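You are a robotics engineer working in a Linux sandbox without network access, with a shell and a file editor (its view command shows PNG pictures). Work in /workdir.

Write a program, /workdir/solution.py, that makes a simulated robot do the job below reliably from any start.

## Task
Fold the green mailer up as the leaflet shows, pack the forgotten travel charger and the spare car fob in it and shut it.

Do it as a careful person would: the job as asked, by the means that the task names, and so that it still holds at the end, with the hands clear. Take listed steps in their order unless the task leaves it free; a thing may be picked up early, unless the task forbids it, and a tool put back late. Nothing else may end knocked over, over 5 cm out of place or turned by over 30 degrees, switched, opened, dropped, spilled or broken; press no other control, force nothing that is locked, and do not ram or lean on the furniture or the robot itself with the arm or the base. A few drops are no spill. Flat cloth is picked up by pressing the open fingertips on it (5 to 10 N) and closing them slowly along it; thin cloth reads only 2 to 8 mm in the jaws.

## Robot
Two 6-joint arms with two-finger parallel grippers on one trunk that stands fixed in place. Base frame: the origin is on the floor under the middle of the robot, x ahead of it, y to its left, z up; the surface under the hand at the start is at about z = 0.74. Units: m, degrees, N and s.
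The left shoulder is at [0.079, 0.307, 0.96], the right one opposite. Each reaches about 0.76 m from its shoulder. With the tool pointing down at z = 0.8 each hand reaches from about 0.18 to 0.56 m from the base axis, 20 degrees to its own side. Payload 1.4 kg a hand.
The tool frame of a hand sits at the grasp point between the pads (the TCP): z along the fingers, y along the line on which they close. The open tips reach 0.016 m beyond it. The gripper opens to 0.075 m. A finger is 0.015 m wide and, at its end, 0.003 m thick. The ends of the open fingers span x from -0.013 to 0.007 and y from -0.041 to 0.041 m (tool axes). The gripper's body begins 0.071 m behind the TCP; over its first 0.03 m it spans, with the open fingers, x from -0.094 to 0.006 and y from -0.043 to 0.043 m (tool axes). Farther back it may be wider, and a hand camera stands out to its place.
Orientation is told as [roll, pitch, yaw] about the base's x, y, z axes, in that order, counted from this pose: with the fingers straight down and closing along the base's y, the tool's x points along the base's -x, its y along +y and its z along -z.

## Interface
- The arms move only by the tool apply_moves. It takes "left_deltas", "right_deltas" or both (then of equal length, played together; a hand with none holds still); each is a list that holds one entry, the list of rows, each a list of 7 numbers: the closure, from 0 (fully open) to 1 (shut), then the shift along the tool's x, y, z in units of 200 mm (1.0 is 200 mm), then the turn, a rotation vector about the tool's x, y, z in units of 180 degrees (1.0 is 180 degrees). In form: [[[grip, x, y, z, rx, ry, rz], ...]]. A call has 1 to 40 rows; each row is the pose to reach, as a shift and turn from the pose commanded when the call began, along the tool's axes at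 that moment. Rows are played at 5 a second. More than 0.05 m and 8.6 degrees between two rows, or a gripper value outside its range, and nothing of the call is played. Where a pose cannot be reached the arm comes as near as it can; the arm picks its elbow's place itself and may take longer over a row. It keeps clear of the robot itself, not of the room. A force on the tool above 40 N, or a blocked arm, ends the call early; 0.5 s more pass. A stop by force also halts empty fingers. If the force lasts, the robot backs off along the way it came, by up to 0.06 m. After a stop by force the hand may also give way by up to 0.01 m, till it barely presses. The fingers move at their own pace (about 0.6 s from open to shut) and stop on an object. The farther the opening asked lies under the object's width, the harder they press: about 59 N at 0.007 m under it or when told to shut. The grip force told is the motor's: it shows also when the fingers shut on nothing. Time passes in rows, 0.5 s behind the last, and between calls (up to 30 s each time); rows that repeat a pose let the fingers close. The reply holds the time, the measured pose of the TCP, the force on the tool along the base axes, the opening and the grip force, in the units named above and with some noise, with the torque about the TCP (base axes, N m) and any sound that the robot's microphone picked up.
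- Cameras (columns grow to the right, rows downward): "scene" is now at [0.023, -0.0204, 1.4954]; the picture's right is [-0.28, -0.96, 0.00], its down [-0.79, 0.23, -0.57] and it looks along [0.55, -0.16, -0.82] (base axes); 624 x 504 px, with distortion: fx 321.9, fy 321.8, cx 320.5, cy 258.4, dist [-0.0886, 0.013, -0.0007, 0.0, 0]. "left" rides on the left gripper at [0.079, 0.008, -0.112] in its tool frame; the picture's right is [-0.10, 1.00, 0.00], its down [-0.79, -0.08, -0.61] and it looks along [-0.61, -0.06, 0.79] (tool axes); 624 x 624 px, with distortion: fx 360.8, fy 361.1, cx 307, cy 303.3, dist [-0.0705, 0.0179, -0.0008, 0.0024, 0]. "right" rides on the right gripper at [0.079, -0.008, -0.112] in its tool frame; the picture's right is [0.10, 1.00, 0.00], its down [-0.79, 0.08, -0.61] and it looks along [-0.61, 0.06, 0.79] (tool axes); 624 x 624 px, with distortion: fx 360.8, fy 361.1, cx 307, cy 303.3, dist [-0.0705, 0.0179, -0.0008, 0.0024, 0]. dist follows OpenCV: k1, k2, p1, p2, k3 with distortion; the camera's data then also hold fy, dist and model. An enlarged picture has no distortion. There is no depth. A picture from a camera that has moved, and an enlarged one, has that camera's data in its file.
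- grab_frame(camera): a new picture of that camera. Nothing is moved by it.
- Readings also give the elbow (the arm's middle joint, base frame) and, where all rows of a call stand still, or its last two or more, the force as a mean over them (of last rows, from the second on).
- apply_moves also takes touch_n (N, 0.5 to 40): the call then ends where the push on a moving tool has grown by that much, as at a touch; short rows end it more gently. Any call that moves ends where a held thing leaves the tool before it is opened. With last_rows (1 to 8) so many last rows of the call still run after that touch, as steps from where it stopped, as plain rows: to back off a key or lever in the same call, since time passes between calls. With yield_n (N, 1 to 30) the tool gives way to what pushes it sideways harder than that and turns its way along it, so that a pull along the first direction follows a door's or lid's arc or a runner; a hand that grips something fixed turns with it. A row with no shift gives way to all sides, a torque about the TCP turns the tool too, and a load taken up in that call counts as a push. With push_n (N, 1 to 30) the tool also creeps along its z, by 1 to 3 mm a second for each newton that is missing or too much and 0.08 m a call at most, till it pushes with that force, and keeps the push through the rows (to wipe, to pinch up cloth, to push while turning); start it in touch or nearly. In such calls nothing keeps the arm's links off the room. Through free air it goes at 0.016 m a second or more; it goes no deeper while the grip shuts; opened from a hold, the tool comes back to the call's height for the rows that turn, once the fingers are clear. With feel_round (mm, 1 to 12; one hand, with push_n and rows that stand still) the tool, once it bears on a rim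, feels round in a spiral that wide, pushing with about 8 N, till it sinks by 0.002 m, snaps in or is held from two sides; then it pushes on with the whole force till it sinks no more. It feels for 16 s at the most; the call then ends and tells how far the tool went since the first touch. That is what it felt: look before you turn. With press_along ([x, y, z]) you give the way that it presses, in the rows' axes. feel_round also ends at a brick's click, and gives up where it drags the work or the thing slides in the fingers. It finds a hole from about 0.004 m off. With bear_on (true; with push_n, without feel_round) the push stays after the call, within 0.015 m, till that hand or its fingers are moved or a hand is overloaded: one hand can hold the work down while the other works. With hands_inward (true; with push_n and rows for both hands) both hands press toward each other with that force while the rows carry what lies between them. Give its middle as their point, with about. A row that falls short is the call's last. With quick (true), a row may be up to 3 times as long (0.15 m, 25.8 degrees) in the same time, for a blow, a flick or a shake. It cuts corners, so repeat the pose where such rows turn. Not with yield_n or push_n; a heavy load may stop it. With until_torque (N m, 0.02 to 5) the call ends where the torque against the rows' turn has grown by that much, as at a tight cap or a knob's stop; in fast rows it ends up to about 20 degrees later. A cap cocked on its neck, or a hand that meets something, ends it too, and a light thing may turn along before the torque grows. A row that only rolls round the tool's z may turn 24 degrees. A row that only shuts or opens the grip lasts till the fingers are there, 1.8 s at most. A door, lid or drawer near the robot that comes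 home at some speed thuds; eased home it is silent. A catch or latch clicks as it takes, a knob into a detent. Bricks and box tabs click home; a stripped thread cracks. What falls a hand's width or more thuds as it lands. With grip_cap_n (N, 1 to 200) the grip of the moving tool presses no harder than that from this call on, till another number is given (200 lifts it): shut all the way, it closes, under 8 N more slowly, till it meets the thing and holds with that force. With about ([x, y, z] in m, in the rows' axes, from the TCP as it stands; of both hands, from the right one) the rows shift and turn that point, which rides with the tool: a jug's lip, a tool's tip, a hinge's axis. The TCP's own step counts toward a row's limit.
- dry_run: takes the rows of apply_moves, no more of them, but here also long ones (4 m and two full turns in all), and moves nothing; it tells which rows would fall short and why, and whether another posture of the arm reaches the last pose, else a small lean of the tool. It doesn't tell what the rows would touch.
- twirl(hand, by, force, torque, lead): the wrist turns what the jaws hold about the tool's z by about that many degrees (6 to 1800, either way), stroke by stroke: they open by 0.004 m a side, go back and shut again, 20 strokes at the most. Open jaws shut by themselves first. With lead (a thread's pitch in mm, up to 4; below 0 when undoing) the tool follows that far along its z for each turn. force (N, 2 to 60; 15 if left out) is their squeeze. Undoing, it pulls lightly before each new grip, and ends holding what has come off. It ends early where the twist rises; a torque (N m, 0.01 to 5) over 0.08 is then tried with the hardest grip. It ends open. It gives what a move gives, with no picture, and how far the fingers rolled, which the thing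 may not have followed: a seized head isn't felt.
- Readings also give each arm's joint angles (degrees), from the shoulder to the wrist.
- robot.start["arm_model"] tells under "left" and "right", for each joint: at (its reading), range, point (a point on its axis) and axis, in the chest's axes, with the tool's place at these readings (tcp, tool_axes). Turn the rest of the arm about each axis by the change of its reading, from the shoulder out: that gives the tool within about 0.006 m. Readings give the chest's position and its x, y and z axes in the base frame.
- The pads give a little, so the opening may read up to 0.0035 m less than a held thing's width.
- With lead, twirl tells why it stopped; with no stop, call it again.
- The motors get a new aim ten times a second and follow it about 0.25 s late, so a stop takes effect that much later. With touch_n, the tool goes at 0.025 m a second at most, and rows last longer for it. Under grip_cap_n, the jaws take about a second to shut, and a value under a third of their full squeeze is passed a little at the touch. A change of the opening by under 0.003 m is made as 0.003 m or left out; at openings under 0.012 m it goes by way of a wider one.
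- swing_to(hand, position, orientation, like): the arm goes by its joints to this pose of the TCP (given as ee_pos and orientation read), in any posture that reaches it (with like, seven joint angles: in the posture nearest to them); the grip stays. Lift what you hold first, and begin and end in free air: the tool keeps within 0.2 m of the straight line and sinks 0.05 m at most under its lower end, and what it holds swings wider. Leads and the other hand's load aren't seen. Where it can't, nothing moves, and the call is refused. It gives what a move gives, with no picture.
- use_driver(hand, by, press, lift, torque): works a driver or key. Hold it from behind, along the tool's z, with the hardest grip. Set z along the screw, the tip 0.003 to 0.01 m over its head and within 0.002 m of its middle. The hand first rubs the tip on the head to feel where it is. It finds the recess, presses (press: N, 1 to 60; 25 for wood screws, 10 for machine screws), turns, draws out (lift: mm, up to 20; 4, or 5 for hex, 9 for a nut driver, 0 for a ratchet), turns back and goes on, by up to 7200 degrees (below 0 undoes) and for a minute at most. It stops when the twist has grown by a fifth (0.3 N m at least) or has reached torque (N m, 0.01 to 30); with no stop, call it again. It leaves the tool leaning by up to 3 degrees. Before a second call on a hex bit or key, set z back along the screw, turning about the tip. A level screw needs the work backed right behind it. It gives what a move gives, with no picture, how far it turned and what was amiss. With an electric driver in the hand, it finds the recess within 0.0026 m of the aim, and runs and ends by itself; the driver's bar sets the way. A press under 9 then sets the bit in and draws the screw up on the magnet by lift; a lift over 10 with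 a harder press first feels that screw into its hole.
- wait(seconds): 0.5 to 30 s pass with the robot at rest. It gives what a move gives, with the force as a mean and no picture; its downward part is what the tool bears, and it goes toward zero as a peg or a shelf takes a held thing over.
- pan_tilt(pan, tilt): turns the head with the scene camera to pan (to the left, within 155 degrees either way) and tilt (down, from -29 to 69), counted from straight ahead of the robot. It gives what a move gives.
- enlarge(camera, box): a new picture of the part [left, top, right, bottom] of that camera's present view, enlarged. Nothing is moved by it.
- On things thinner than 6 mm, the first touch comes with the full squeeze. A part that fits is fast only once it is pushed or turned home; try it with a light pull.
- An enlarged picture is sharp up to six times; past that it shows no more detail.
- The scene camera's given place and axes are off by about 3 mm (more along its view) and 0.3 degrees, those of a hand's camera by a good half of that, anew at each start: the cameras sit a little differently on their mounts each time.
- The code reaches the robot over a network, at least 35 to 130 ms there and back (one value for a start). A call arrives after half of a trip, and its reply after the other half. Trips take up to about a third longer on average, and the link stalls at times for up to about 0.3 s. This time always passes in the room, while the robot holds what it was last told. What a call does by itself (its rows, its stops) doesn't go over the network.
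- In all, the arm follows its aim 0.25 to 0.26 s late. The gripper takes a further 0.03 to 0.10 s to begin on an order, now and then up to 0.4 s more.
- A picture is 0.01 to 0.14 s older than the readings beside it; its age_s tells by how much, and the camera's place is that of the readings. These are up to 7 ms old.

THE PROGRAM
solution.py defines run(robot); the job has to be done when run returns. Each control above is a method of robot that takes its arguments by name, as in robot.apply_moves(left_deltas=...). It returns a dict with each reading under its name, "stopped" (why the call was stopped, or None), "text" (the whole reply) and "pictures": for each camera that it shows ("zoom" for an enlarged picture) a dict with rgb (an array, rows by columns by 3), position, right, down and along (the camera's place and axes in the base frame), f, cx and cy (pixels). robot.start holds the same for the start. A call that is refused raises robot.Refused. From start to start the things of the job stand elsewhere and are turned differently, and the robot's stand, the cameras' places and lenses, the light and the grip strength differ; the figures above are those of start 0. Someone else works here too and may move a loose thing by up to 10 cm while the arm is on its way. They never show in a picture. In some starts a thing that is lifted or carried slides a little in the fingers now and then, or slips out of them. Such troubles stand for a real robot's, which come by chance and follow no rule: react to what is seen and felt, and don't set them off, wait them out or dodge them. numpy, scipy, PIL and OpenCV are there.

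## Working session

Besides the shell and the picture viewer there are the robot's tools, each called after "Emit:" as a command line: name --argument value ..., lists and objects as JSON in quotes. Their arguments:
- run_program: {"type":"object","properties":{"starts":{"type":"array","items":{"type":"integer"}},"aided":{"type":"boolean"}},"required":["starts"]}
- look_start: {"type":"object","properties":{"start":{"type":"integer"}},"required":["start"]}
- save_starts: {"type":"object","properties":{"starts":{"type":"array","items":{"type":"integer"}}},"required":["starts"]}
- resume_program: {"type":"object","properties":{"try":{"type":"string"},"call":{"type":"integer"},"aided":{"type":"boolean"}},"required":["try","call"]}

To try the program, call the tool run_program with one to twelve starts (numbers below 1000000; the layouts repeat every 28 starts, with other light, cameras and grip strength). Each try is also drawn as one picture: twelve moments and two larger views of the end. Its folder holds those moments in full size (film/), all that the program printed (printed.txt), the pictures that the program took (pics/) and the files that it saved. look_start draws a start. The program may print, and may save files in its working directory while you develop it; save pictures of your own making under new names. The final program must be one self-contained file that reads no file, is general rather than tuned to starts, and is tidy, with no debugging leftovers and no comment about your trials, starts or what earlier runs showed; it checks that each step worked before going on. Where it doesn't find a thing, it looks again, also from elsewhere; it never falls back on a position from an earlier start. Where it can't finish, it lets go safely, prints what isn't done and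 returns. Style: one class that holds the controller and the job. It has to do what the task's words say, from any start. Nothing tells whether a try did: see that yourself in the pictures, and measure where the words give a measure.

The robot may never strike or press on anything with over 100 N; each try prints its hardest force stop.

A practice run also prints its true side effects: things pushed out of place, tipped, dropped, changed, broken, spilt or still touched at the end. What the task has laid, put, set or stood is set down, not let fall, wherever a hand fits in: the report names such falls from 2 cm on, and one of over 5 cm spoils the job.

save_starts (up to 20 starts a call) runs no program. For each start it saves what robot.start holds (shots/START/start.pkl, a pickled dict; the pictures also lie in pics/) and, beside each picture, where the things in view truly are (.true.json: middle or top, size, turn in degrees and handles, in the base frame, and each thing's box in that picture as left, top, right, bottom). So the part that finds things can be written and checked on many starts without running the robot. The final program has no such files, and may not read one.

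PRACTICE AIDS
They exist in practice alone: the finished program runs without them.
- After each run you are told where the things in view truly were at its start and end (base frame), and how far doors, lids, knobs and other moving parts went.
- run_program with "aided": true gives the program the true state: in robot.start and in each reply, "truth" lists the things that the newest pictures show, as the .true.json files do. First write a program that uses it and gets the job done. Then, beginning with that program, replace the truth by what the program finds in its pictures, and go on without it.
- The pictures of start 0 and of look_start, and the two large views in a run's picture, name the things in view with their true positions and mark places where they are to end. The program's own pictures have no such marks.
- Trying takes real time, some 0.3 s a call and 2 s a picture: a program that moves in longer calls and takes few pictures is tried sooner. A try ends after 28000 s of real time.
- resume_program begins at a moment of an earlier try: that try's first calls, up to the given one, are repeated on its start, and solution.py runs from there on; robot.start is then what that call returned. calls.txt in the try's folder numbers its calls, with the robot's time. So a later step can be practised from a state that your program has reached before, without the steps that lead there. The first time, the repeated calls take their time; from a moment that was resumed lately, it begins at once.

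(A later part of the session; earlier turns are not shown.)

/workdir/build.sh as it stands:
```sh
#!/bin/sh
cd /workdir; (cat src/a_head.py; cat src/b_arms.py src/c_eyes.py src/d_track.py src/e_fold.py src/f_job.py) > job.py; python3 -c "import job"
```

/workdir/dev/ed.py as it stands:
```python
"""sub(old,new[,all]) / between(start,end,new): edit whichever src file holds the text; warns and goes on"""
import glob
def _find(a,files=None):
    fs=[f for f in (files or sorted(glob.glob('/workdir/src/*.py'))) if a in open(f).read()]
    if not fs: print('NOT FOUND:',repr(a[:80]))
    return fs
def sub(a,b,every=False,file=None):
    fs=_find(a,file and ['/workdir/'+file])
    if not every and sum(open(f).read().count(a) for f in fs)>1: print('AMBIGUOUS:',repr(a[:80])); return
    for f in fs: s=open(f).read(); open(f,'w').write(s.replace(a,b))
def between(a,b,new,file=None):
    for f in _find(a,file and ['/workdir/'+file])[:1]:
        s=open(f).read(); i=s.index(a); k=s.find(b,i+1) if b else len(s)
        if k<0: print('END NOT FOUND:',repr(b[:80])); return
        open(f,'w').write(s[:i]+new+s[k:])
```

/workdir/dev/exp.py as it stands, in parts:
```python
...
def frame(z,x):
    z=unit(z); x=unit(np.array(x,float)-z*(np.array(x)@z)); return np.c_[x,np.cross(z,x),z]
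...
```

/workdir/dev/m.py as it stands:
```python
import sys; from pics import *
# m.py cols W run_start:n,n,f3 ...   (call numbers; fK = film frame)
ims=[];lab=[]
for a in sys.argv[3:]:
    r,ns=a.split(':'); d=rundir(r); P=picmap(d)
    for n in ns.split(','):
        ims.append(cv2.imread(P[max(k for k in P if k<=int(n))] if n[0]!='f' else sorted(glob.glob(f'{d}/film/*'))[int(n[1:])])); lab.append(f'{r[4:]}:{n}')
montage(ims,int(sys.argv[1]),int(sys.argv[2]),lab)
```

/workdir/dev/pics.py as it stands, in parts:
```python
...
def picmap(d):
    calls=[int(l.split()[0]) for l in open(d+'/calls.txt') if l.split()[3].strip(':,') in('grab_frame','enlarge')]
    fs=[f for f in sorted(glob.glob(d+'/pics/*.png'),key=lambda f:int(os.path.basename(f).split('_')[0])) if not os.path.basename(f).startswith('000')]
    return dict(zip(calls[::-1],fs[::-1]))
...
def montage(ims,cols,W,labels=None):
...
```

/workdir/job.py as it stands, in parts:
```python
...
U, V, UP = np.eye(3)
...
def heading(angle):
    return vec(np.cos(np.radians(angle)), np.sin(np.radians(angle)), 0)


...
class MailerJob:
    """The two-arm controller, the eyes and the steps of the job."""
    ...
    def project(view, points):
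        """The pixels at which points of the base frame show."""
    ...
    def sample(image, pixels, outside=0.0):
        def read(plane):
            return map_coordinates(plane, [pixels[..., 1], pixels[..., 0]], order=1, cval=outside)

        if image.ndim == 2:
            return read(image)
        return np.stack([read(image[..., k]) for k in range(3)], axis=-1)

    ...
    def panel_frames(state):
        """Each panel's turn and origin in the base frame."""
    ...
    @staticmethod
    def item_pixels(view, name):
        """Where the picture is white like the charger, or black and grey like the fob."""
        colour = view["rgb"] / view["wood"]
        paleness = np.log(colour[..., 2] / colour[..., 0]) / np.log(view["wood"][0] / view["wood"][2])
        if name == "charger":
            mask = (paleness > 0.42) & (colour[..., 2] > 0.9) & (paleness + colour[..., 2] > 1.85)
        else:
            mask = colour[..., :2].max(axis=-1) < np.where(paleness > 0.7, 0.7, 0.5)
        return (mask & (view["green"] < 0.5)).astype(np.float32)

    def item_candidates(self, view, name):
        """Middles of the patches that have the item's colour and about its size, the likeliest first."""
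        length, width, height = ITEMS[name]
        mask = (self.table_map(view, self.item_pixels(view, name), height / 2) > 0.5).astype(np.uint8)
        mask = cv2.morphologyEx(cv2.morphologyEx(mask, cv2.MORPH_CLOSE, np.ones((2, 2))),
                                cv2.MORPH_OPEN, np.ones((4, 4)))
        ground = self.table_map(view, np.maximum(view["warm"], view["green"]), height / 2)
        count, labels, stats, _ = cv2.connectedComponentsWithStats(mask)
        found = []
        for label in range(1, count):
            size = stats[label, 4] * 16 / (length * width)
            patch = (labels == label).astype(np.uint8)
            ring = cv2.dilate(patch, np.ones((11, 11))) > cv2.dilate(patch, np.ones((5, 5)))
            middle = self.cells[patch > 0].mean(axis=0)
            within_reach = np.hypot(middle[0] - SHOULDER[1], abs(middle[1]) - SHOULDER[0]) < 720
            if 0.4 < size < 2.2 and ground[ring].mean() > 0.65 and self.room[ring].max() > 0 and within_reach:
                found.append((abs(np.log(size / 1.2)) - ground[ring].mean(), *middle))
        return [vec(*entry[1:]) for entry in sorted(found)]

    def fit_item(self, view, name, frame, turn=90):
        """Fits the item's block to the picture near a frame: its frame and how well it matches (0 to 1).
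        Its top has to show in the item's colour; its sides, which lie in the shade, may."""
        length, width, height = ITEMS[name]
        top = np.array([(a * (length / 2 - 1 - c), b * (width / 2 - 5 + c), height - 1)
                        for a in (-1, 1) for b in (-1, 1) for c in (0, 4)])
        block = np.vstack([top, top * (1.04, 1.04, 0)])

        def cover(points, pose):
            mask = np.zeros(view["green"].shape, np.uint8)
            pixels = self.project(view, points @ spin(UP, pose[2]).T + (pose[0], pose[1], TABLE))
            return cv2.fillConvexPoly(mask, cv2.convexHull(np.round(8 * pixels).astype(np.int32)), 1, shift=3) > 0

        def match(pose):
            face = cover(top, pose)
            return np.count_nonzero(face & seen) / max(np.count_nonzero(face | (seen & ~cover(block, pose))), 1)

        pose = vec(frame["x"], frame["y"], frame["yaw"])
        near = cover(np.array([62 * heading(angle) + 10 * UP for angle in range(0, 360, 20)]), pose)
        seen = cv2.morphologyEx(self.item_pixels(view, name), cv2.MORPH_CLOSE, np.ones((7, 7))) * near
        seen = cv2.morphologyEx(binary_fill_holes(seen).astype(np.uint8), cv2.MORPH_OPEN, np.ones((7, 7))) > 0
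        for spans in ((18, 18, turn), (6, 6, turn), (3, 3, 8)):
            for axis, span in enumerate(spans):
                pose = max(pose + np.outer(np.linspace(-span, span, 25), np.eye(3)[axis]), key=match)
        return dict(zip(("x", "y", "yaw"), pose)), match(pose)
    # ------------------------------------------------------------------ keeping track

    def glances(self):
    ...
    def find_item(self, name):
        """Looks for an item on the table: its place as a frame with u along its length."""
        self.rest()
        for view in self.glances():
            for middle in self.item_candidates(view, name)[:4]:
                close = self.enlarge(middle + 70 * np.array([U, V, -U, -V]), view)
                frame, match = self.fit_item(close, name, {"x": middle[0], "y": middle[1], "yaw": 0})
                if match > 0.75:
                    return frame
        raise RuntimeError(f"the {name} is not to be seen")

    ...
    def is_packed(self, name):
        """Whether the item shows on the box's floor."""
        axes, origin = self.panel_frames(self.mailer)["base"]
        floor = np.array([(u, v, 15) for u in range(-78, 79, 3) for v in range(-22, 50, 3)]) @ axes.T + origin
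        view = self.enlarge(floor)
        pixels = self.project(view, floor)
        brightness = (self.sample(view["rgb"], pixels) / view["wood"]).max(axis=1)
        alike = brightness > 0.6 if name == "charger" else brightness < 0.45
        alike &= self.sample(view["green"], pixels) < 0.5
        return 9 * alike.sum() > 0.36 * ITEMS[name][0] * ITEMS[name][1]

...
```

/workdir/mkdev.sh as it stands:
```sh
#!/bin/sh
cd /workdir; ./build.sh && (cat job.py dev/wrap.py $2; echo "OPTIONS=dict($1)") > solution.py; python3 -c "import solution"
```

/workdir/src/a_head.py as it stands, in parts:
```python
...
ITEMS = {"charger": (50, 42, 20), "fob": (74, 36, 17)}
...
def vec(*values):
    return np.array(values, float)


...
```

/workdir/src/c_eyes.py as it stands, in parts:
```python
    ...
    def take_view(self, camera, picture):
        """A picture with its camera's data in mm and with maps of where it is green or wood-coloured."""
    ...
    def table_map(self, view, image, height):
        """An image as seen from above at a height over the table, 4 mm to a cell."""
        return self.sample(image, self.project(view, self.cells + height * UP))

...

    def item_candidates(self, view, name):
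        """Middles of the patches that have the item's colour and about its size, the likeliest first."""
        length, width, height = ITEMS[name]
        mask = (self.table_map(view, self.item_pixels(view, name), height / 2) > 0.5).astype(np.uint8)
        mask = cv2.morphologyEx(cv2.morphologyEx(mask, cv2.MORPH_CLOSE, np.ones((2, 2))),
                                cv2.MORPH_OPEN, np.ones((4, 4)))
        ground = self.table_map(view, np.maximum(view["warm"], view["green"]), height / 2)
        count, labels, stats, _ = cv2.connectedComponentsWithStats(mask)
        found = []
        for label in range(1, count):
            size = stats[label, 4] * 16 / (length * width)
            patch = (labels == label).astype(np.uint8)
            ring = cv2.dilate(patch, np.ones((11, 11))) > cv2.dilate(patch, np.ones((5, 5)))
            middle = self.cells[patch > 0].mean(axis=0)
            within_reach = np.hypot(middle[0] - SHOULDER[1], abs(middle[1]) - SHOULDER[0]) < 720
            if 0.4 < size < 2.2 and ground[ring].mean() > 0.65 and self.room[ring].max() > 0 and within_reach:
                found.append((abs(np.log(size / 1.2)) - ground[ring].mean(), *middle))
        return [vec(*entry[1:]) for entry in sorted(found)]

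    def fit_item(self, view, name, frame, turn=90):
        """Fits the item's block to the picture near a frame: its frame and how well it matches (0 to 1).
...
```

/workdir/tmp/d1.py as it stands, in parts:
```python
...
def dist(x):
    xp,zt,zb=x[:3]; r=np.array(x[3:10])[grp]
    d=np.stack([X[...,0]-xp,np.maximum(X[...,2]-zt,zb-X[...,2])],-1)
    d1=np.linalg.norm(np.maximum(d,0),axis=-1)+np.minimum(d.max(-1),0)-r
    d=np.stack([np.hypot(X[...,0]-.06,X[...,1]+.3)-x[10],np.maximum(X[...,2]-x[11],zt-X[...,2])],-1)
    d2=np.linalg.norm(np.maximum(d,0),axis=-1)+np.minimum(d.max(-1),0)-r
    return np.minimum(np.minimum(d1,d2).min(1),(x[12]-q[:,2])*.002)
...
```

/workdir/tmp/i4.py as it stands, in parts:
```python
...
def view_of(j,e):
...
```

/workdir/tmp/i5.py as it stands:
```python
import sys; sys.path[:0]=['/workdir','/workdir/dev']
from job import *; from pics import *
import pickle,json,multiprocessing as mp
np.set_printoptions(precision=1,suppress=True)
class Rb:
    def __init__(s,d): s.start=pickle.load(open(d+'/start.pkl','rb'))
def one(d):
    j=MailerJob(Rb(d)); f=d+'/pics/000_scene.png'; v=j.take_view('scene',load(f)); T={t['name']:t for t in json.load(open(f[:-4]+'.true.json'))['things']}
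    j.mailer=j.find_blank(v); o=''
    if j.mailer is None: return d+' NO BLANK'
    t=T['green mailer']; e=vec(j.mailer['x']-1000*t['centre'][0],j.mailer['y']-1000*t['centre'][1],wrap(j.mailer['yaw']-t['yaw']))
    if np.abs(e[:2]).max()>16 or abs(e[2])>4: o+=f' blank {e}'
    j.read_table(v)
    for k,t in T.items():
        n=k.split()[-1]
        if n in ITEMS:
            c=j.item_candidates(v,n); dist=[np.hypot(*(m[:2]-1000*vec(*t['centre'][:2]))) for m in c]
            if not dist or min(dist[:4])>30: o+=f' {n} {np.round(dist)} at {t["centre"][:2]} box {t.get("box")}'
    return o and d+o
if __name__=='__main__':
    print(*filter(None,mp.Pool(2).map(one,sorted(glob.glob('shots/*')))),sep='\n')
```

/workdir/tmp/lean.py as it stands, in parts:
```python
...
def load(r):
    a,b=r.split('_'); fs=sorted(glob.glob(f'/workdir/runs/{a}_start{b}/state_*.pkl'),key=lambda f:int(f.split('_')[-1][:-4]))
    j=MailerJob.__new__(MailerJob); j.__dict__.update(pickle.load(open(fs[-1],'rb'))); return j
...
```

```bash
cd /workdir; cat > tmp/i7.py <<'X'
import sys; sys.path[:0]=['/workdir','/workdir/dev','/workdir/tmp']
from i4 import *
def one2(a):
    e,k=a
    j=MailerJob.__new__(MailerJob); v=view_of(j,e); t=e['truth']; hand=e['cam']!='scene'
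    v['wood']=v['wood']/k
    f,q=j.fit_item(v,e['name'],dict(x=t[0]+2,y=t[1]-2,yaw=t[2]+2 if hand else 0),8 if hand else 90); d=vec(*f.values())-t; d[2]=(d[2]+90)%180-90
    return q,d
if __name__=='__main__':
    E=E[::3]; P=mp.Pool(os.cpu_count())
    for k in (.7,.85,1.2,1.4):
        R=P.map(one2,[(e,k) for e in E])
        for n in ITEMS:
            for hand in (0,1):
                r=sorted([(round(q,2),e['run'],e['n'],d) for e,(q,d) in zip(E,R) if e['name']==n and (e['cam']!='scene')==hand],key=lambda x:x[0]); D=np.array([x[3] for x in r])
                print(k,n,'hand' if hand else 'scene',len(r),'med',r[len(r)//2][0],'max',np.abs(D).max(0),*[f'{a} {b[:3]}_{b[9:]}:{c}' for a,b,c,_ in r[:4]],sep=' | ')
X
OMP_NUM_THREADS=1 python3 tmp/i7.py; OMP_NUM_THREADS=1 python3 tmp/i5.py | cut -c1-150;  python3 dev/m.py 3 500 055_124:56 050_4:50 057_183:391
```

```text
0.7 | charger | scene | 54 | med | 0.96 | max | [10.8 11.5 75. ] | 0.03 060_203:347 | 0.4 056_156:34 | 0.73 055_115:51 | 0.8 057_177:79
0.7 | charger | hand | 38 | med | 0.96 | max | [10.  20.8  9.3] | 0.1 054_13:364 | 0.21 054_13:37 | 0.29 054_20:37 | 0.39 055_118:37
0.7 | fob | scene | 53 | med | 0.92 | max | [11. 17. 13.] | 0.74 050_4:50 | 0.75 051_4:50 | 0.82 055_117:102 | 0.82 055_117:427
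0.7 | fob | hand | 27 | med | 0.84 | max | [ 8.5 19.  14.7] | 0.66 057_171:400 | 0.72 056_165:403 | 0.76 060_216:477 | 0.77 054_20:387
0.85 | charger | scene | 54 | med | 0.98 | max | [11. 12.  3.] | 0.91 060_203:347 | 0.95 057_177:79 | 0.95 057_187:345 | 0.96 055_115:51
0.85 | charger | hand | 38 | med | 0.98 | max | [ 7.5 13.   2. ] | 0.87 060_200:41 | 0.91 054_13:364 | 0.93 054_20:37 | 0.94 054_13:37
0.85 | fob | scene | 53 | med | 0.97 | max | [11.5 15.   7. ] | 0.83 050_4:50 | 0.84 051_4:50 | 0.89 054_2:56 | 0.89 054_2:410
0.85 | fob | hand | 27 | med | 0.91 | max | [ 8.8 18.   6. ] | 0.81 057_171:400 | 0.86 056_165:403 | 0.87 060_200:492 | 0.87 060_216:477
1.2 | charger | scene | 54 | med | 0.99 | max | [11.  12.   1.5] | 0.61 060_207:51 | 0.63 060_207:34 | 0.98 051_13:39 | 0.98 054_1:375
1.2 | charger | hand | 38 | med | 0.98 | max | [ 7.2 13.5  2.7] | 0.93 055_117:37 | 0.94 054_13:364 | 0.95 055_112:37 | 0.95 057_194:334
1.2 | fob | scene | 53 | med | 0.97 | max | [11.8 14.5  4.5] | 0.86 056_156:56 | 0.92 050_13:40 | 0.92 051_13:53 | 0.93 050_17:40
1.2 | fob | hand | 27 | med | 0.96 | max | [10.5 17.8  2. ] | 0.8 060_203:383 | 0.89 060_197:72 | 0.9 057_171:400 | 0.9 060_200:72
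1.4 | charger | scene | 54 | med | 0.99 | max | [11.  12.   1.5] | 0.61 060_207:51 | 0.63 060_207:34 | 0.98 054_1:34 | 0.98 055_117:79
1.4 | charger | hand | 38 | med | 0.98 | max | [ 7.2 13.5  4.7] | 0.93 054_13:364 | 0.93 055_117:37 | 0.95 055_112:37 | 0.95 060_206:42
1.4 | fob | scene | 53 | med | 0.96 | max | [11.8 14.8  4.5] | 0.86 056_156:56 | 0.91 051_13:53 | 0.92 050_13:40 | 0.93 050_17:40
1.4 | fob | hand | 27 | med | 0.94 | max | [ 9.5 17.2  5.3] | 0.44 055_124:432 | 0.85 060_203:383 | 0.87 060_197:72 | 0.9 054_13:59
shots/10 charger [] at [0.493, 0.335] box [202, 234, 220, 253]
shots/11 fob [646.] at [0.465, -0.537] box [453, 222, 479, 240]
shots/16 fob [] at [0.486, -0.43] box [439, 255, 468, 274]
shots/18 fob [] at [0.568, -0.32] box [456, 222, 467, 236]
shots/20 charger [] at [0.435, 0.179] box [218, 290, 224, 306] fob [ 622.  354. 1120.] at [0.652, -0.384] box None
shots/24 fob [] at [0.68, -0.392] box [418, 159, 433, 166]
shots/25 fob [] at [0.584, -0.323] box [414, 204, 427, 226]
shots/315 fob [] at [0.586, -0.313] box [449, 208, 458, 220]
shots/317 fob [821.] at [0.422, -0.286] box [422, 257, 436, 272]
shots/320 charger [] at [0.509, 0.227] box [171, 253, 178, 268]
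shots/321 charger [505.] at [0.268, 0.414] box [134, 284, 162, 311] fob [] at [0.528, -0.344] box [475, 221, 501, 241]
shots/324 fob [] at [0.486, -0.43] box [450, 226, 475, 243]
shots/327 fob [] at [0.543, -0.279] box [412, 263, 432, 286]
shots/328 fob [] at [0.652, -0.384] box [437, 203, 451, 211]
shots/329 fob [] at [0.568, -0.428] box [430, 202, 442, 217]
shots/330 fob [] at [0.514, -0.342] box [458, 262, 479, 278]
shots/335 fob [1054.] at [0.57, -0.353] box [414, 207, 432, 221]
shots/340 charger [] at [0.517, 0.191] box None
shots/343 fob [] at [0.586, -0.313] box [436, 203, 447, 216]
shots/345 fob [] at [0.422, -0.286] box [406, 241, 428, 265]
shots/349 fob [] at [0.528, -0.344] box [449, 211, 461, 226]
shots/350 fob [604. 677.] at [0.59, -0.334] box [442, 224, 451, 237]
shots/353 fob [301.] at [0.55, -0.478] box [364, 228, 385, 242]
shots/358 charger [] at [0.447, 0.319] box [152, 342, 173, 363]
shots/4 fob [584. 659.] at [0.415, -0.405] box [414, 217, 443, 235]
shots/5 fob [] at [0.42, -0.434] box [372, 166, 395, 185]
shots/6 fob [] at [0.49, -0.38] box [447, 202, 474, 226]
```

View /workdir/tmp/a.png

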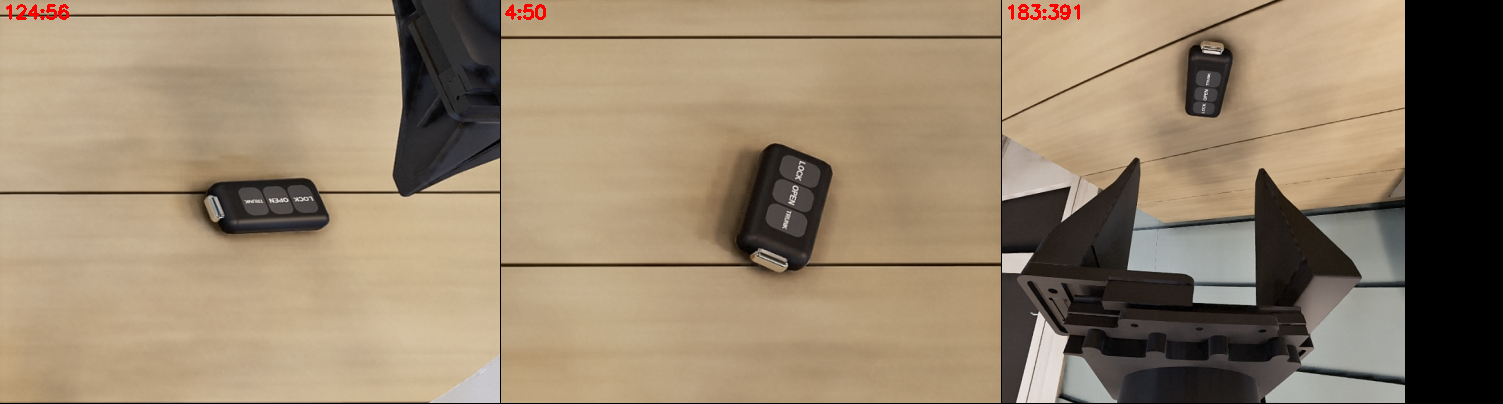

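```bash
cd /workdir; cp -r src tmp/src_066a; PYTHONPATH=dev python3 - <<'X'
from ed import *
between('''        pose = vec(frame["x"], frame["y"], frame["yaw"])
        near =''','''        for spans in ((18''','''        pose = vec(frame["x"], frame["y"], frame["yaw"])
        core, near = (cover(np.array([radius * heading(angle) + 10 * UP for angle in range(0, 360, 20)]), pose)
                      for radius in (22, 62))
        around = near & (view["warm"] > 0)
        wood = np.median(view["rgb"][around], axis=0) if around.sum() > 500 else view["wood"]
        seen = cv2.morphologyEx(self.item_pixels(view, name, wood), cv2.MORPH_CLOSE, np.ones((7, 7))) * near
        seen = cv2.morphologyEx(binary_fill_holes(seen).astype(np.uint8), cv2.MORPH_OPEN, np.ones((7, 7)))
        labels = cv2.connectedComponents(seen)[1]
        seen = np.isin(labels, labels[core]) & (labels > 0)
''')
sub('''    def item_pixels(view, name):''','''    def item_pixels(view, name, wood):''')
sub('''        colour = view["rgb"] / view["wood"]
        paleness = np.log(colour[..., 2] / colour[..., 0]) / np.log(view["wood"][0] / view["wood"][2])
''','''        colour = view["rgb"] / wood
        paleness = np.log(colour[..., 2] / colour[..., 0]) / np.log(wood[0] / wood[2])
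''')
sub('''self.item_pixels(view, name), height / 2)''','''self.item_pixels(view, name, view["wood"]), height / 2)''')
X
./build.sh; sed -n '/def fit_item/,/return dict/p' job.py | tail -18; OMP_NUM_THREADS=1 python3 tmp/i4.py; python3 tmp/i7.py | grep -E "^(0.7|1.4)"
```

```text
        def match(pose):
            face = cover(top, pose)
            return np.count_nonzero(face & seen) / max(np.count_nonzero(face | (seen & ~cover(block, pose))), 1)

        pose = vec(frame["x"], frame["y"], frame["yaw"])
        core, near = (cover(np.array([radius * heading(angle) + 10 * UP for angle in range(0, 360, 20)]), pose)
                      for radius in (22, 62))
        around = near & (view["warm"] > 0)
        wood = np.median(view["rgb"][around], axis=0) if around.sum() > 500 else view["wood"]
        seen = cv2.morphologyEx(self.item_pixels(view, name, wood), cv2.MORPH_CLOSE, np.ones((7, 7))) * near
        seen = cv2.morphologyEx(binary_fill_holes(seen).astype(np.uint8), cv2.MORPH_OPEN, np.ones((7, 7)))
        labels = cv2.connectedComponents(seen)[1]
        seen = np.isin(labels, labels[core]) & (labels > 0)
        for spans in ((18, 18, turn), (6, 6, turn), (3, 3, 8)):
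            for axis, span in enumerate(spans):
                pose = max(pose + np.outer(np.linspace(-span, span, 25), np.eye(3)[axis]), key=match)
        return dict(zip(("x", "y", "yaw"), pose)), match(pose)
charger scene 173 median q 0.99 rms [4.  4.  0.6] max [11.  12.5  2. ]
    | 0.97 057_start181:482 | 0.98 051_start4:36 | 0.98 054_start1:51 | 0.98 054_start4:51 | 0.98 054_start4:438 | 0.98 054_start9:34
charger hand 110 median q 0.99 rms [3.7 4.3 0.9] max [ 9.2 13.5  4. ]
    | 0.89 057_start168:37 | 0.9 057_start194:390 | 0.91 057_start194:363 | 0.91 057_start194:417 | 0.91 060_start210:41 | 0.93 055_start117:37
fob scene 141 median q 0.98 rms [6.1 6.  0.8] max [13.  14.5  2.5]
    | 0.85 055_start124:56 | 0.85 055_start124:429 | 0.89 060_start208:66 | 0.89 060_start208:379 | 0.92 054_start2:410 | 0.93 054_start2:56
fob hand 91 median q 0.95 rms [4.2 4.9 1.1] max [ 9.5 17.8  3.3]
    | 0.88 057_start173:402 | 0.88 060_start200:72 | 0.89 060_start197:72 | 0.9 056_start155:406 | 0.9 060_start204:72 | 0.91 050_start13:42
0.7 | charger | scene | 54 | med | 0.99 | max | [11.  12.   1.3] | 0.98 051_4:36 | 0.98 054_4:438 | 0.98 055_117:79 | 0.98 056_156:34
0.7 | charger | hand | 38 | med | 0.99 | max | [ 7.2 13.5  2.7] | 0.93 055_117:37 | 0.95 055_112:37 | 0.96 054_13:364 | 0.96 054_20:37
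0.7 | fob | scene | 53 | med | 0.97 | max | [11.8 14.5  1.7] | 0.92 054_2:410 | 0.93 054_2:56 | 0.94 051_17:40 | 0.94 051_4:50
0.7 | fob | hand | 27 | med | 0.95 | max | [ 8.5 17.8  2.7] | 0.88 060_200:72 | 0.89 060_197:72 | 0.91 057_171:400 | 0.91 060_200:492
1.4 | charger | scene | 54 | med | 0.99 | max | [11.  12.   1.3] | 0.98 051_4:36 | 0.98 054_4:438 | 0.98 055_117:79 | 0.98 056_156:34
1.4 | charger | hand | 38 | med | 0.99 | max | [ 7.2 13.5  2.7] | 0.93 055_117:37 | 0.95 055_112:37 | 0.96 054_13:364 | 0.96 054_20:37
1.4 | fob | scene | 53 | med | 0.97 | max | [11.8 14.5  1.7] | 0.92 054_2:410 | 0.93 054_2:56 | 0.94 051_17:40 | 0.94 051_4:50
1.4 | fob | hand | 27 | med | 0.95 | max | [ 8.5 17.8  2.7] | 0.88 060_200:72 | 0.89 060_197:72 | 0.91 057_171:400 | 0.91 060_200:492
```

```bash
cd /workdir; cat > tmp/i8.py <<'X'
import sys; sys.path[:0]=['/workdir','/workdir/dev','/workdir/tmp']
from i4 import *
def one3(e):
    d='/workdir/runs/'+e['run']; n=int(os.path.basename(e['pic']).split('_')[0])
    fs=[f for f in glob.glob(d+'/pics/*_scene.png') if int(os.path.basename(f).split('_')[0])<n]
    f=max(fs,key=lambda f:int(os.path.basename(f).split('_')[0]))
    st=[g for g in glob.glob(d+'/state_*.pkl') if int(g.split('_')[-1][:-4])<=e['n']]
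    if not st: return None
    S=pickle.load(open(max(st,key=lambda f:int(f.split('_')[-1][:-4])),'rb'))
    j=MailerJob.__new__(MailerJob); j.__dict__.update(S); j.wood=dict(e['wood']); out=[]
    if not hasattr(j,'cells'): return None
    w=j.wood['scene']
    for k in (.6,.7,.85,1,1.2,1.4,1.7):
        j.wood['scene']=w/k; v=j.take_view('scene',load(f))
        c=j.item_candidates(v,e['name']); dist=[np.hypot(*(m[:2]-e['truth'][:2])) for m in c]
        out.append(bool(dist) and min(dist[:4])<25)
    return out
if __name__=='__main__':
    E=[e for e in E if e['cam']=='scene'][::2]; R=mp.Pool(os.cpu_count()).map(one3,E)
    for n in ITEMS:
        r=np.array([x for e,x in zip(E,R) if x and e['name']==n]); print(n,len(r),'misses',(~r).sum(0))
        print([(e['run'],e['n'],np.array(x,int)) for e,x in zip(E,R) if x and e['name']==n and not all(x[2:5])])
X
OMP_NUM_THREADS=1 python3 tmp/i8.py; cat src/f_job*
```

```text
charger 80 misses [35 12  7  6  5  3  3]
[('052_start17', 80, array([0, 0, 0, 0, 0, 1, 1])), ('055_start115', 51, array([0, 0, 0, 1, 1, 1, 1])), ('055_start126', 34, array([0, 0, 0, 0, 0, 1, 1])), ('055_start126', 358, array([0, 0, 0, 0, 0, 0, 0])), ('056_start159', 351, array([0, 0, 0, 0, 1, 1, 1])), ('056_start165', 51, array([0, 0, 0, 0, 0, 0, 0])), ('056_start165', 345, array([0, 0, 0, 0, 0, 0, 0]))]
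fob 77 misses [ 6  0  0  0  9 14 41]
[('050_start17', 40, array([1, 1, 1, 1, 0, 1, 0])), ('051_start17', 40, array([1, 1, 1, 1, 0, 1, 0])), ('054_start17', 73, array([1, 1, 1, 1, 0, 0, 0])), ('054_start20', 56, array([1, 1, 1, 1, 0, 0, 0])), ('054_start20', 384, array([1, 1, 1, 1, 0, 0, 0])), ('055_start119', 57, array([1, 1, 1, 1, 0, 0, 0])), ('055_start119', 452, array([1, 1, 1, 1, 0, 0, 0])), ('060_start203', 65, array([1, 1, 1, 1, 0, 0, 0])), ('060_start203', 378, array([1, 1, 1, 1, 0, 0, 0]))]
    # ------------------------------------------------------------------ the job

    def steps(self):
        """The job's steps, each as: what it is, the action (given the number of tries so far), the creases
        that it moves with the ranges to search for them, and the test of its result."""
        def at_least(name, angle):
            return lambda: self.mailer[name] > angle

        first, second = self.lid_hand, OTHER[self.lid_hand]
        yield Step("learn where the hands truly are", lambda _: self.calibrate(FIRST_SIGHTS))
        for name in ITEMS:
            yield Step(f"clear the {name} out of the way", lambda _, name=name: self.make_handy(name), tries=6)
        yield Step("turn the flat mailer sideways", lambda _: self.drag(), {}, lambda: self.near_goal(12, 4.5), 10)
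        yield Step("learn where the hands are over it", lambda _: self.calibrate(SECOND_SIGHTS))
        yield Step("kink the front wall", lambda tries: self.pry(second, 116, 23 + 2 * tries),
                   {"front": (0, 30)}, at_least("front", 6.5), 5)
        yield Step("kink the tuck flap", lambda tries: self.pry(first, 296, 25 + 2 * tries),
                   {"tuck": (0, 30)}, at_least("tuck", 6.5), 5)
        yield Step("raise the back wall", lambda _: self.raise_back_wall(), {"back": (0, 100)}, at_least("back", 66))
        yield Step("raise the front wall", lambda _: self.raise_front_wall(),
                   {"front": (0, 100)}, at_least("front", 74))
        self.goal = dict(AHEAD, x=397)
        yield Step("turn the mailer to the front", lambda _: self.turn_round(), {"back": (55, 95)},
                   lambda: self.near_goal(25, 8))
        for hand, wall in ((second, "front"), (first, "front"), (first, "back"), (second, "back")):
            ear = f"{hand} {wall} ear"
            yield Step(f"fold in the {ear}", lambda tries, hand=hand, wall=wall: self.fold_ear(hand, wall, 6 * tries),
                       {ear: (0, 130)}, at_least(ear, 82))
        self.goal = dict(AHEAD, x=388)
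        for hand in (second, first):
            yield Step(f"roll in the {hand} side", lambda _, hand=hand: self.roll_side(hand),
                       {f"{hand} outer": (0, 92), f"{hand} rim": (0, 70), f"{hand} inner": (0, 70)}, tries=5)
        for name in ITEMS:
            yield Step(f"pack the {name}", lambda _, name=name: self.pack(name), tries=5)
        for hand in HANDS:
            yield Step(f"bend the {hand} wing", lambda tries, hand=hand: self.bend_wing(hand, 5 * tries),
                       {f"{hand} wing": (0, 130)}, at_least(f"{hand} wing", 87))
        yield Step("bend the tuck flap", lambda _: self.kink_tuck("left"))
        self.fixed.update(("front", "back", "left wing", "right wing"))
        self.mailer.update(front=89.0, back=90.0)
        yield Step("shut the lid", lambda _: self.work_on_lid("left"), {"lid": (0, 94), "tuck": (30, 110)},
                   at_least("lid", 86), 12)

    def attempt(self, step):
        """Does a step till it is seen to have worked, or as often as it may be tried."""
        for tries in range(step.tries):
            try:
                step.action(tries)
                self.look(step.ranges)
                acted = True
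            except RuntimeError as trouble:
                print(f"{step.what}: {trouble}")
                self.withdraw()
                self.look(step.ranges)
                acted = False
            if step.test() if step.test else acted:
                return
        raise RuntimeError("it did not work in several tries")

    def run(self):
        doing = "find the mailer"
        try:
            self.survey()
            for step in self.steps():
                doing = step.what
                self.attempt(step)
            self.rest()
            print("The mailer is folded, packed and shut.")
        except RuntimeError as trouble:
            print(f"Not done: {doing} and all after it ({trouble}).")
            self.withdraw()


def run(robot):
    MailerJob(robot).run()
```

```bash
cd /workdir; cat > tmp/i9.py <<'X'
import sys; sys.path[:0]=['/workdir','/workdir/dev','/workdir/tmp']
from i4 import *
ims=[];L=[]
for a in sys.argv[1:]:
    r,n=a.split(':'); r=r.replace('_','_start'); e=[e for e in E if e['run']==r and e['n']==int(n)][0]
    d='/workdir/runs/'+e['run']; n=int(os.path.basename(e['pic']).split('_')[0])
    fs=[f for f in glob.glob(d+'/pics/*_scene.png') if int(os.path.basename(f).split('_')[0])<n]
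    f=max(fs,key=lambda f:int(os.path.basename(f).split('_')[0]))
    st=[g for g in glob.glob(d+'/state_*.pkl') if int(g.split('_')[-1][:-4])<=e['n']]
    S=pickle.load(open(max(st,key=lambda f:int(f.split('_')[-1][:-4])),'rb'))
    j=MailerJob.__new__(MailerJob); j.__dict__.update(S); j.wood=dict(e['wood']); v=j.take_view('scene',load(f))
    m=j.table_map(v,j.item_pixels(v,e['name'],v['wood']),10); g=j.table_map(v,np.maximum(v['warm'],v['green']),10); rgb=j.table_map(v,v['rgb'],10)[...,::-1]
    i,k=np.round((e['truth'][:2]-j.cells[0,0,:2])/4).astype(int); s=(slice(max(i-25,0),i+25),slice(max(k-25,0),k+25))
    o=np.hstack([rgb[s],np.dstack([m*255,g*160,(j.room>0)*120])[s]]).clip(0,255).astype('u1')
    ims.append(cv2.resize(o,None,fx=6,fy=6,interpolation=cv2.INTER_NEAREST)); L.append(a)
    c=(rgb[i-2:i+3,k-2:k+3,::-1]/v['wood']).reshape(-1,3).mean(0); print(a,e['truth'],v['wood'],np.round(c,2).tolist(),'pale',np.log(c[2]/c[0])/np.log(v['wood'][0]/v['wood'][2]),j.item_candidates(v,e['name']))
montage(ims,3,520,L)
X
python3 tmp/i9.py 052_17:80 055_126:34 055_126:358 056_159:351 056_165:51 056_165:345
```

```text
052_17:80 [735.  13.  23.] [215.8 197.4 166.3] [1.149999976158142, 1.2699999809265137, 1.5] pale 1.0190178 []
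055_126:34 [533. 368. -46.] [219.7 196.  154.4] [1.1200000047683716, 1.2400000095367432, 1.5499999523162842] pale 0.90478987 [array([549.9, 386.7, 740. ])]
055_126:358 [590. 366.   7.] [219.7 196.  154.4] [1.1699999570846558, 1.2999999523162842, 1.6299999952316284] pale 0.94759184 [array([608.2, 386.9, 740. ])]
056_159:351 [561. 397.  23.] [182.3 157.1 122. ] [1.3300000429153442, 1.5099999904632568, 1.8600000143051147] pale 0.8412491 [array([579.9, 414.5, 740. ])]
056_165:51 [432. 471.  26.] [205.9 185.6 143.6] [1.2400000095367432, 1.3700000047683716, 1.7100000381469727] pale 0.8977714 [array([450.7, 489.5, 740. ])]
056_165:345 [432. 471.  26.] [205.9 185.6 143.6] [1.2400000095367432, 1.3700000047683716, 1.7000000476837158] pale 0.8800649 [array([450.7, 489.7, 740. ])]
```

View /workdir/tmp/a.png

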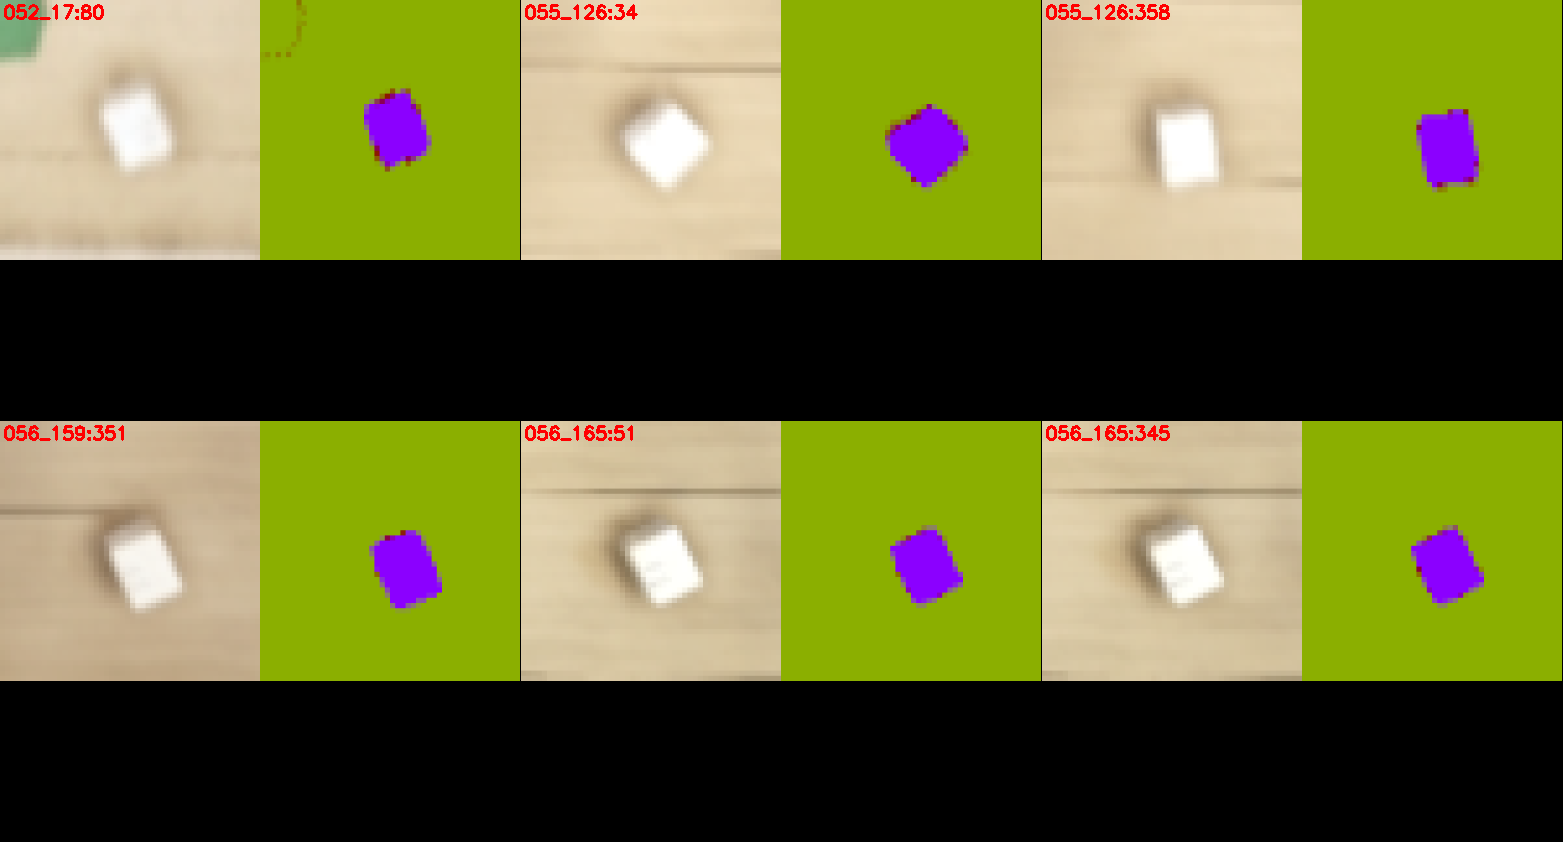

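```bash
cd /workdir; PYTHONPATH=dev python3 - <<'X'
from ed import *
between('''    def item_candidates(self, view, name):''','''        count, labels, stats, _ = cv2.connectedComponentsWithStats(mask)
        found''','''    def item_candidates(self, view, name, light):
        """Middles of the patches that have the item's colour and about its size, the likeliest first.
        `light` tells how much brighter than the table as a whole the item's place is taken to be."""
        length, width, height = ITEMS[name]
        mask = self.table_map(view, self.item_pixels(view, name, light * view["wood"]), 0.75 * height) > 0.5
        mask = binary_fill_holes(cv2.morphologyEx(mask.astype(np.uint8), cv2.MORPH_CLOSE, np.ones((2, 2))))
        mask = cv2.morphologyEx(mask.astype(np.uint8), cv2.MORPH_OPEN, np.ones((4, 4)))
        ground = self.table_map(view, np.maximum(view["warm"], view["green"]), 0.75 * height)
''')
sub('''            for middle in self.item_candidates(view, name)[:4]:
''','''            for middle in (spot for light in (1, 1.3, 0.7) for spot in self.item_candidates(view, name, light)[:3]):
''')
X
./build.sh
sed -i "s/c=j.item_candidates(v,e\['name'\]); dist=\[np.hypot(\*(m\[:2\]-e\['truth'\]\[:2\])) for m in c\]/c=[m for l in (1,1.3,.7) for m in j.item_candidates(v,e['name'],l)[:3]]; dist=[np.hypot(*(m[:2]-e['truth'][:2])) for m in c]/; s/min(dist\[:4\])<25/min(dist)<25/" tmp/i8.py
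sed -i "s/c=j.item_candidates(v,n)/c=j.item_candidates(v,n,1)/" tmp/i5.py
OMP_NUM_THREADS=1 python3 tmp/i8.py;  OMP_NUM_THREADS=1 python3 tmp/i5.py | cut -c1-50 | tr '\n' ';'
```

```text
charger 80 misses [0 0 0 0 0 0 0]
[]
fob 77 misses [0 0 0 0 0 0 6]
[]
shots/10 charger [] at [0.493, 0.335] box [202, 23;shots/11 fob [645.] at [0.465, -0.537] box [453, 2;shots/16 fob [] at [0.486, -0.43] box [439, 255, 4;shots/18 fob [] at [0.568, -0.32] box [456, 222, 4;shots/20 charger [] at [0.435, 0.179] box [218, 29;shots/24 fob [] at [0.68, -0.392] box [418, 159, 4;shots/25 fob [] at [0.584, -0.323] box [414, 204, ;shots/315 fob [] at [0.586, -0.313] box [449, 208,;shots/317 fob [] at [0.422, -0.286] box [422, 257,;shots/320 charger [] at [0.509, 0.227] box [171, 2;shots/321 charger [] at [0.268, 0.414] box [134, 2;shots/324 fob [] at [0.486, -0.43] box [450, 226, ;shots/327 fob [] at [0.543, -0.279] box [412, 263,;shots/328 fob [] at [0.652, -0.384] box [437, 203,;shots/329 fob [] at [0.568, -0.428] box [430, 202,;shots/330 fob [] at [0.514, -0.342] box [458, 262,;shots/335 fob [1052.] at [0.57, -0.353] box [414, ;shots/340 charger [] at [0.517, 0.191] box None;shots/343 fob [] at [0.586, -0.313] box [436, 203,;shots/345 fob [] at [0.422, -0.286] box [406, 241,;shots/349 fob [] at [0.528, -0.344] box [449, 211,;shots/350 fob [604.] at [0.59, -0.334] box [442, 2;shots/353 fob [428. 302.] at [0.55, -0.478] box [3;shots/358 charger [] at [0.447, 0.319] box [152, 3;shots/4 fob [] at [0.415, -0.405] box [414, 217, 4;shots/5 fob [] at [0.42, -0.434] box [372, 166, 39;shots/6 fob [] at [0.49, -0.38] box [447, 202, 474;
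```

```bash
cd /workdir; grep -n "packed" -r dev/*.py mkdev.sh | head; grep -h "packed" runs/06[0-4]*/log.txt | head -12; grep -n "pack the" runs/060_start203/log.txt | head; ls runs/060_start203/*.pkl | tr '\n' ' '
```

```text
dev/fake.py:19:        s.it={n:f(T[n]) for n in ITEMS}; s.m0=dict(dict.fromkeys(CREASES,0.),**f(T['mailer'])); s.packed=set(); s.q=dict(s.posture); s.low=(99,''); s.what=''; s.end={}; s.slow=False; s.log=[]
dev/fake.py:45:        if frame is None: s.packed.add(s.cur); s.it[s.cur]=dict(x=0,y=0,yaw=0)
dev/fake.py:49:    def is_packed(s,n): return n in s.packed
dev/prim.py:209:    G([(Q+10*Z,R2,g)]*2+[(Q+A(0,-5,110),R2,g),(A(SG[h]*230,-10,170),tool(90-SG[h]*90,sig=30),g)],v=.15); b.say('packed',[h])
dev/wrap.py:71:    def is_packed(s,n): r=MailerJob.is_packed(s,n); s.say('packed?',n,r,s.items.get(n)); return r
[380 t426] packed? charger False [605. 261.  -3.  10.]
[409 t452] packed? charger True [369.  45.  -5.  13.]
[411 t452] packed? fob False [ 602. -361.   -7.    8.]
[440 t479] packed? fob True [371. -26.  -5.  11.]
[368 t428] packed? charger False [571. 267. 177.  10.]
[397 t454] packed? charger True [386.  23. 180.  13.]
[399 t454] packed? fob False [ 404. -559.  173.    8.]
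[428 t480] packed? fob True [ 380.  -40. -179.   11.]
[415 t444] packed? charger False [570. 277.  -4.  10.]
[444 t469] packed? charger True [408.  41.   0.  13.]
[446 t469] packed? fob False [ 413. -473.  153.    8.]
[482 t494] packed? fob False [ 396. -360.  166.    8.]
197:[337 t396] === pack the charger (wall 1098)
219:[373 t427] === pack the fob (wall 1158)
runs/060_start203/meta.pkl runs/060_start203/state_116.pkl runs/060_start203/state_133.pkl runs/060_start203/state_159.pkl runs/060_start203/state_183.pkl runs/060_start203/state_195.pkl runs/060_start203/state_205.pkl runs/060_start203/state_227.pkl runs/060_start203/state_249.pkl runs/060_start203/state_271.pkl runs/060_start203/state_298.pkl runs/060_start203/state_30.pkl runs/060_start203/state_337.pkl runs/060_start203/state_373.pkl runs/060_start203/state_404.pkl runs/060_start203/state_421.pkl runs/060_start203/state_443.pkl runs/060_start203/state_460.pkl runs/060_start203/state_6.pkl runs/060_start203/state_61.pkl runs/060_start203/state_67.pkl runs/060_start203/state_83.pkl runs/060_start203/state_99.pkl 
```

```bash
cd /workdir; cat > tmp/k1.py <<'X'
import sys; sys.path[:0]=['/workdir','/workdir/dev','/workdir/tmp']
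from job import *; from pics import *
import pickle
R={}
for d in sorted(glob.glob('/workdir/runs/0[56][0-9]_start*')):
    if not os.path.exists(d+'/log.txt') or int(d.split('/')[-1][:3])<54: continue
    try: P=picmap(d)
    except Exception: continue
    st=sorted(glob.glob(d+'/state_*.pkl'),key=lambda f:int(f.split('_')[-1][:-4]))
    for L in open(d+'/log.txt'):
        if 'packed?' not in L: continue
        n=int(L[1:].split()[0]); name,res=L.split()[3:5]
        if n not in P: continue
        c=[g for g in st if int(g.split('_')[-1][:-4])>=n] if res=='True' else [g for g in st if int(g.split('_')[-1][:-4])<=n][::-1]
        if not c: continue
        j=MailerJob.__new__(MailerJob); j.__dict__.update(pickle.load(open(c[0],'rb')))
        axes, origin = j.panel_frames(j.mailer)["base"]
        floor = np.array([(u, v, 15) for u in range(-78, 79, 3) for v in range(-22, 50, 3)]) @ axes.T + origin
        view=j.take_view('scene',load(P[n])); pixels=j.project(view,floor); o=[]
        for k in (.7,1,1.4):
            b=k*(j.sample(view["rgb"], pixels) / view["wood"]).max(axis=1)
            alike = b > 0.6 if name == "charger" else b < 0.45
            alike &= j.sample(view["green"], pixels) < 0.5
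            o.append(9*alike.sum()/(ITEMS[name][0]*ITEMS[name][1]))
        R.setdefault((name,res),[]).append((o,d.split('/')[-1],n))
for k,r in R.items():
    a=np.array([x[0] for x in r]); print(k,len(a),'min',a.min(0).round(2),'med',np.median(a,0).round(2),'max',a.max(0).round(2))
    r.sort(key=lambda x:x[0][1],reverse=k[1]=='False'); print('   ',[(round(float(x[0][1]),2),x[1],x[2]) for x in r[:4]])
X
python3 tmp/k1.py
```

```text
('charger', 'False') 72 min [0. 0. 0.] med [0. 0. 0.] max [0.82 0.91 0.98]
    [(0.91, '054_start4', 458), (0.91, '054_start4', 470), (0.91, '054_start4', 502), (0.91, '054_start4', 534)]
('charger', 'True') 52 min [0.79 0.86 0.89] med [0.87 0.96 1.01] max [1.   1.02 1.1 ]
    [(0.86, '055_start120', 422), (0.87, '060_start197', 409), (0.87, '055_start124', 423), (0.87, '056_start159', 371)]
('fob', 'False') 56 min [0. 0. 0.] med [0.07 0.02 0.  ] max [0.19 0.15 0.04]
    [(0.15, '054_start20', 380), (0.12, '054_start20', 409), (0.12, '056_start158', 359), (0.1, '057_start185', 412)]
('fob', 'True') 52 min [0.6  0.49 0.34] med [0.74 0.69 0.49] max [0.9  0.84 0.75]
    [(0.49, '060_start198', 428), (0.49, '064_start198', 458), (0.54, '064_start210', 482), (0.56, '056_start161', 425)]
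```

```bash
cd /workdir; PYTHONPATH=dev python3 - <<'X'
from ed import *
sub('> 0.36 * ITEMS','> 0.3 * ITEMS')
X
./build.sh; python3 dev/fake.py 4 9 2>&1 | tail -5; awk 'length>120' job.py; python3 -m pyflakes job.py 2>&1 | head; cp job.py solution.py; cp -r src tmp/src_066
```

```text
  4 shut the lid [19/24] r:back/fin -1@23, r:back/tip 0@23, r:lid/fin -1@23, r:lid/tip 6@23
  4 shut the lid [36/8] l:lid/tip -1@0
540 shut the lid
The mailer is folded, packed and shut.
4 t543 edge 240.0 710.0 (8, 'raise the back wall', 6) ['take cl cam0 lean30 at(517,191,-83)', 'parked [568. 276.]', 'take fr cam0 lean30 at(415,-405,-149)', 'parked [ 412. -480.]', 'take cl cam180 lean30 at(568,276,-184)', 'take fr cam0 lean30 at(412,-480,-207)']
python3.13: No module named pyflakes
```

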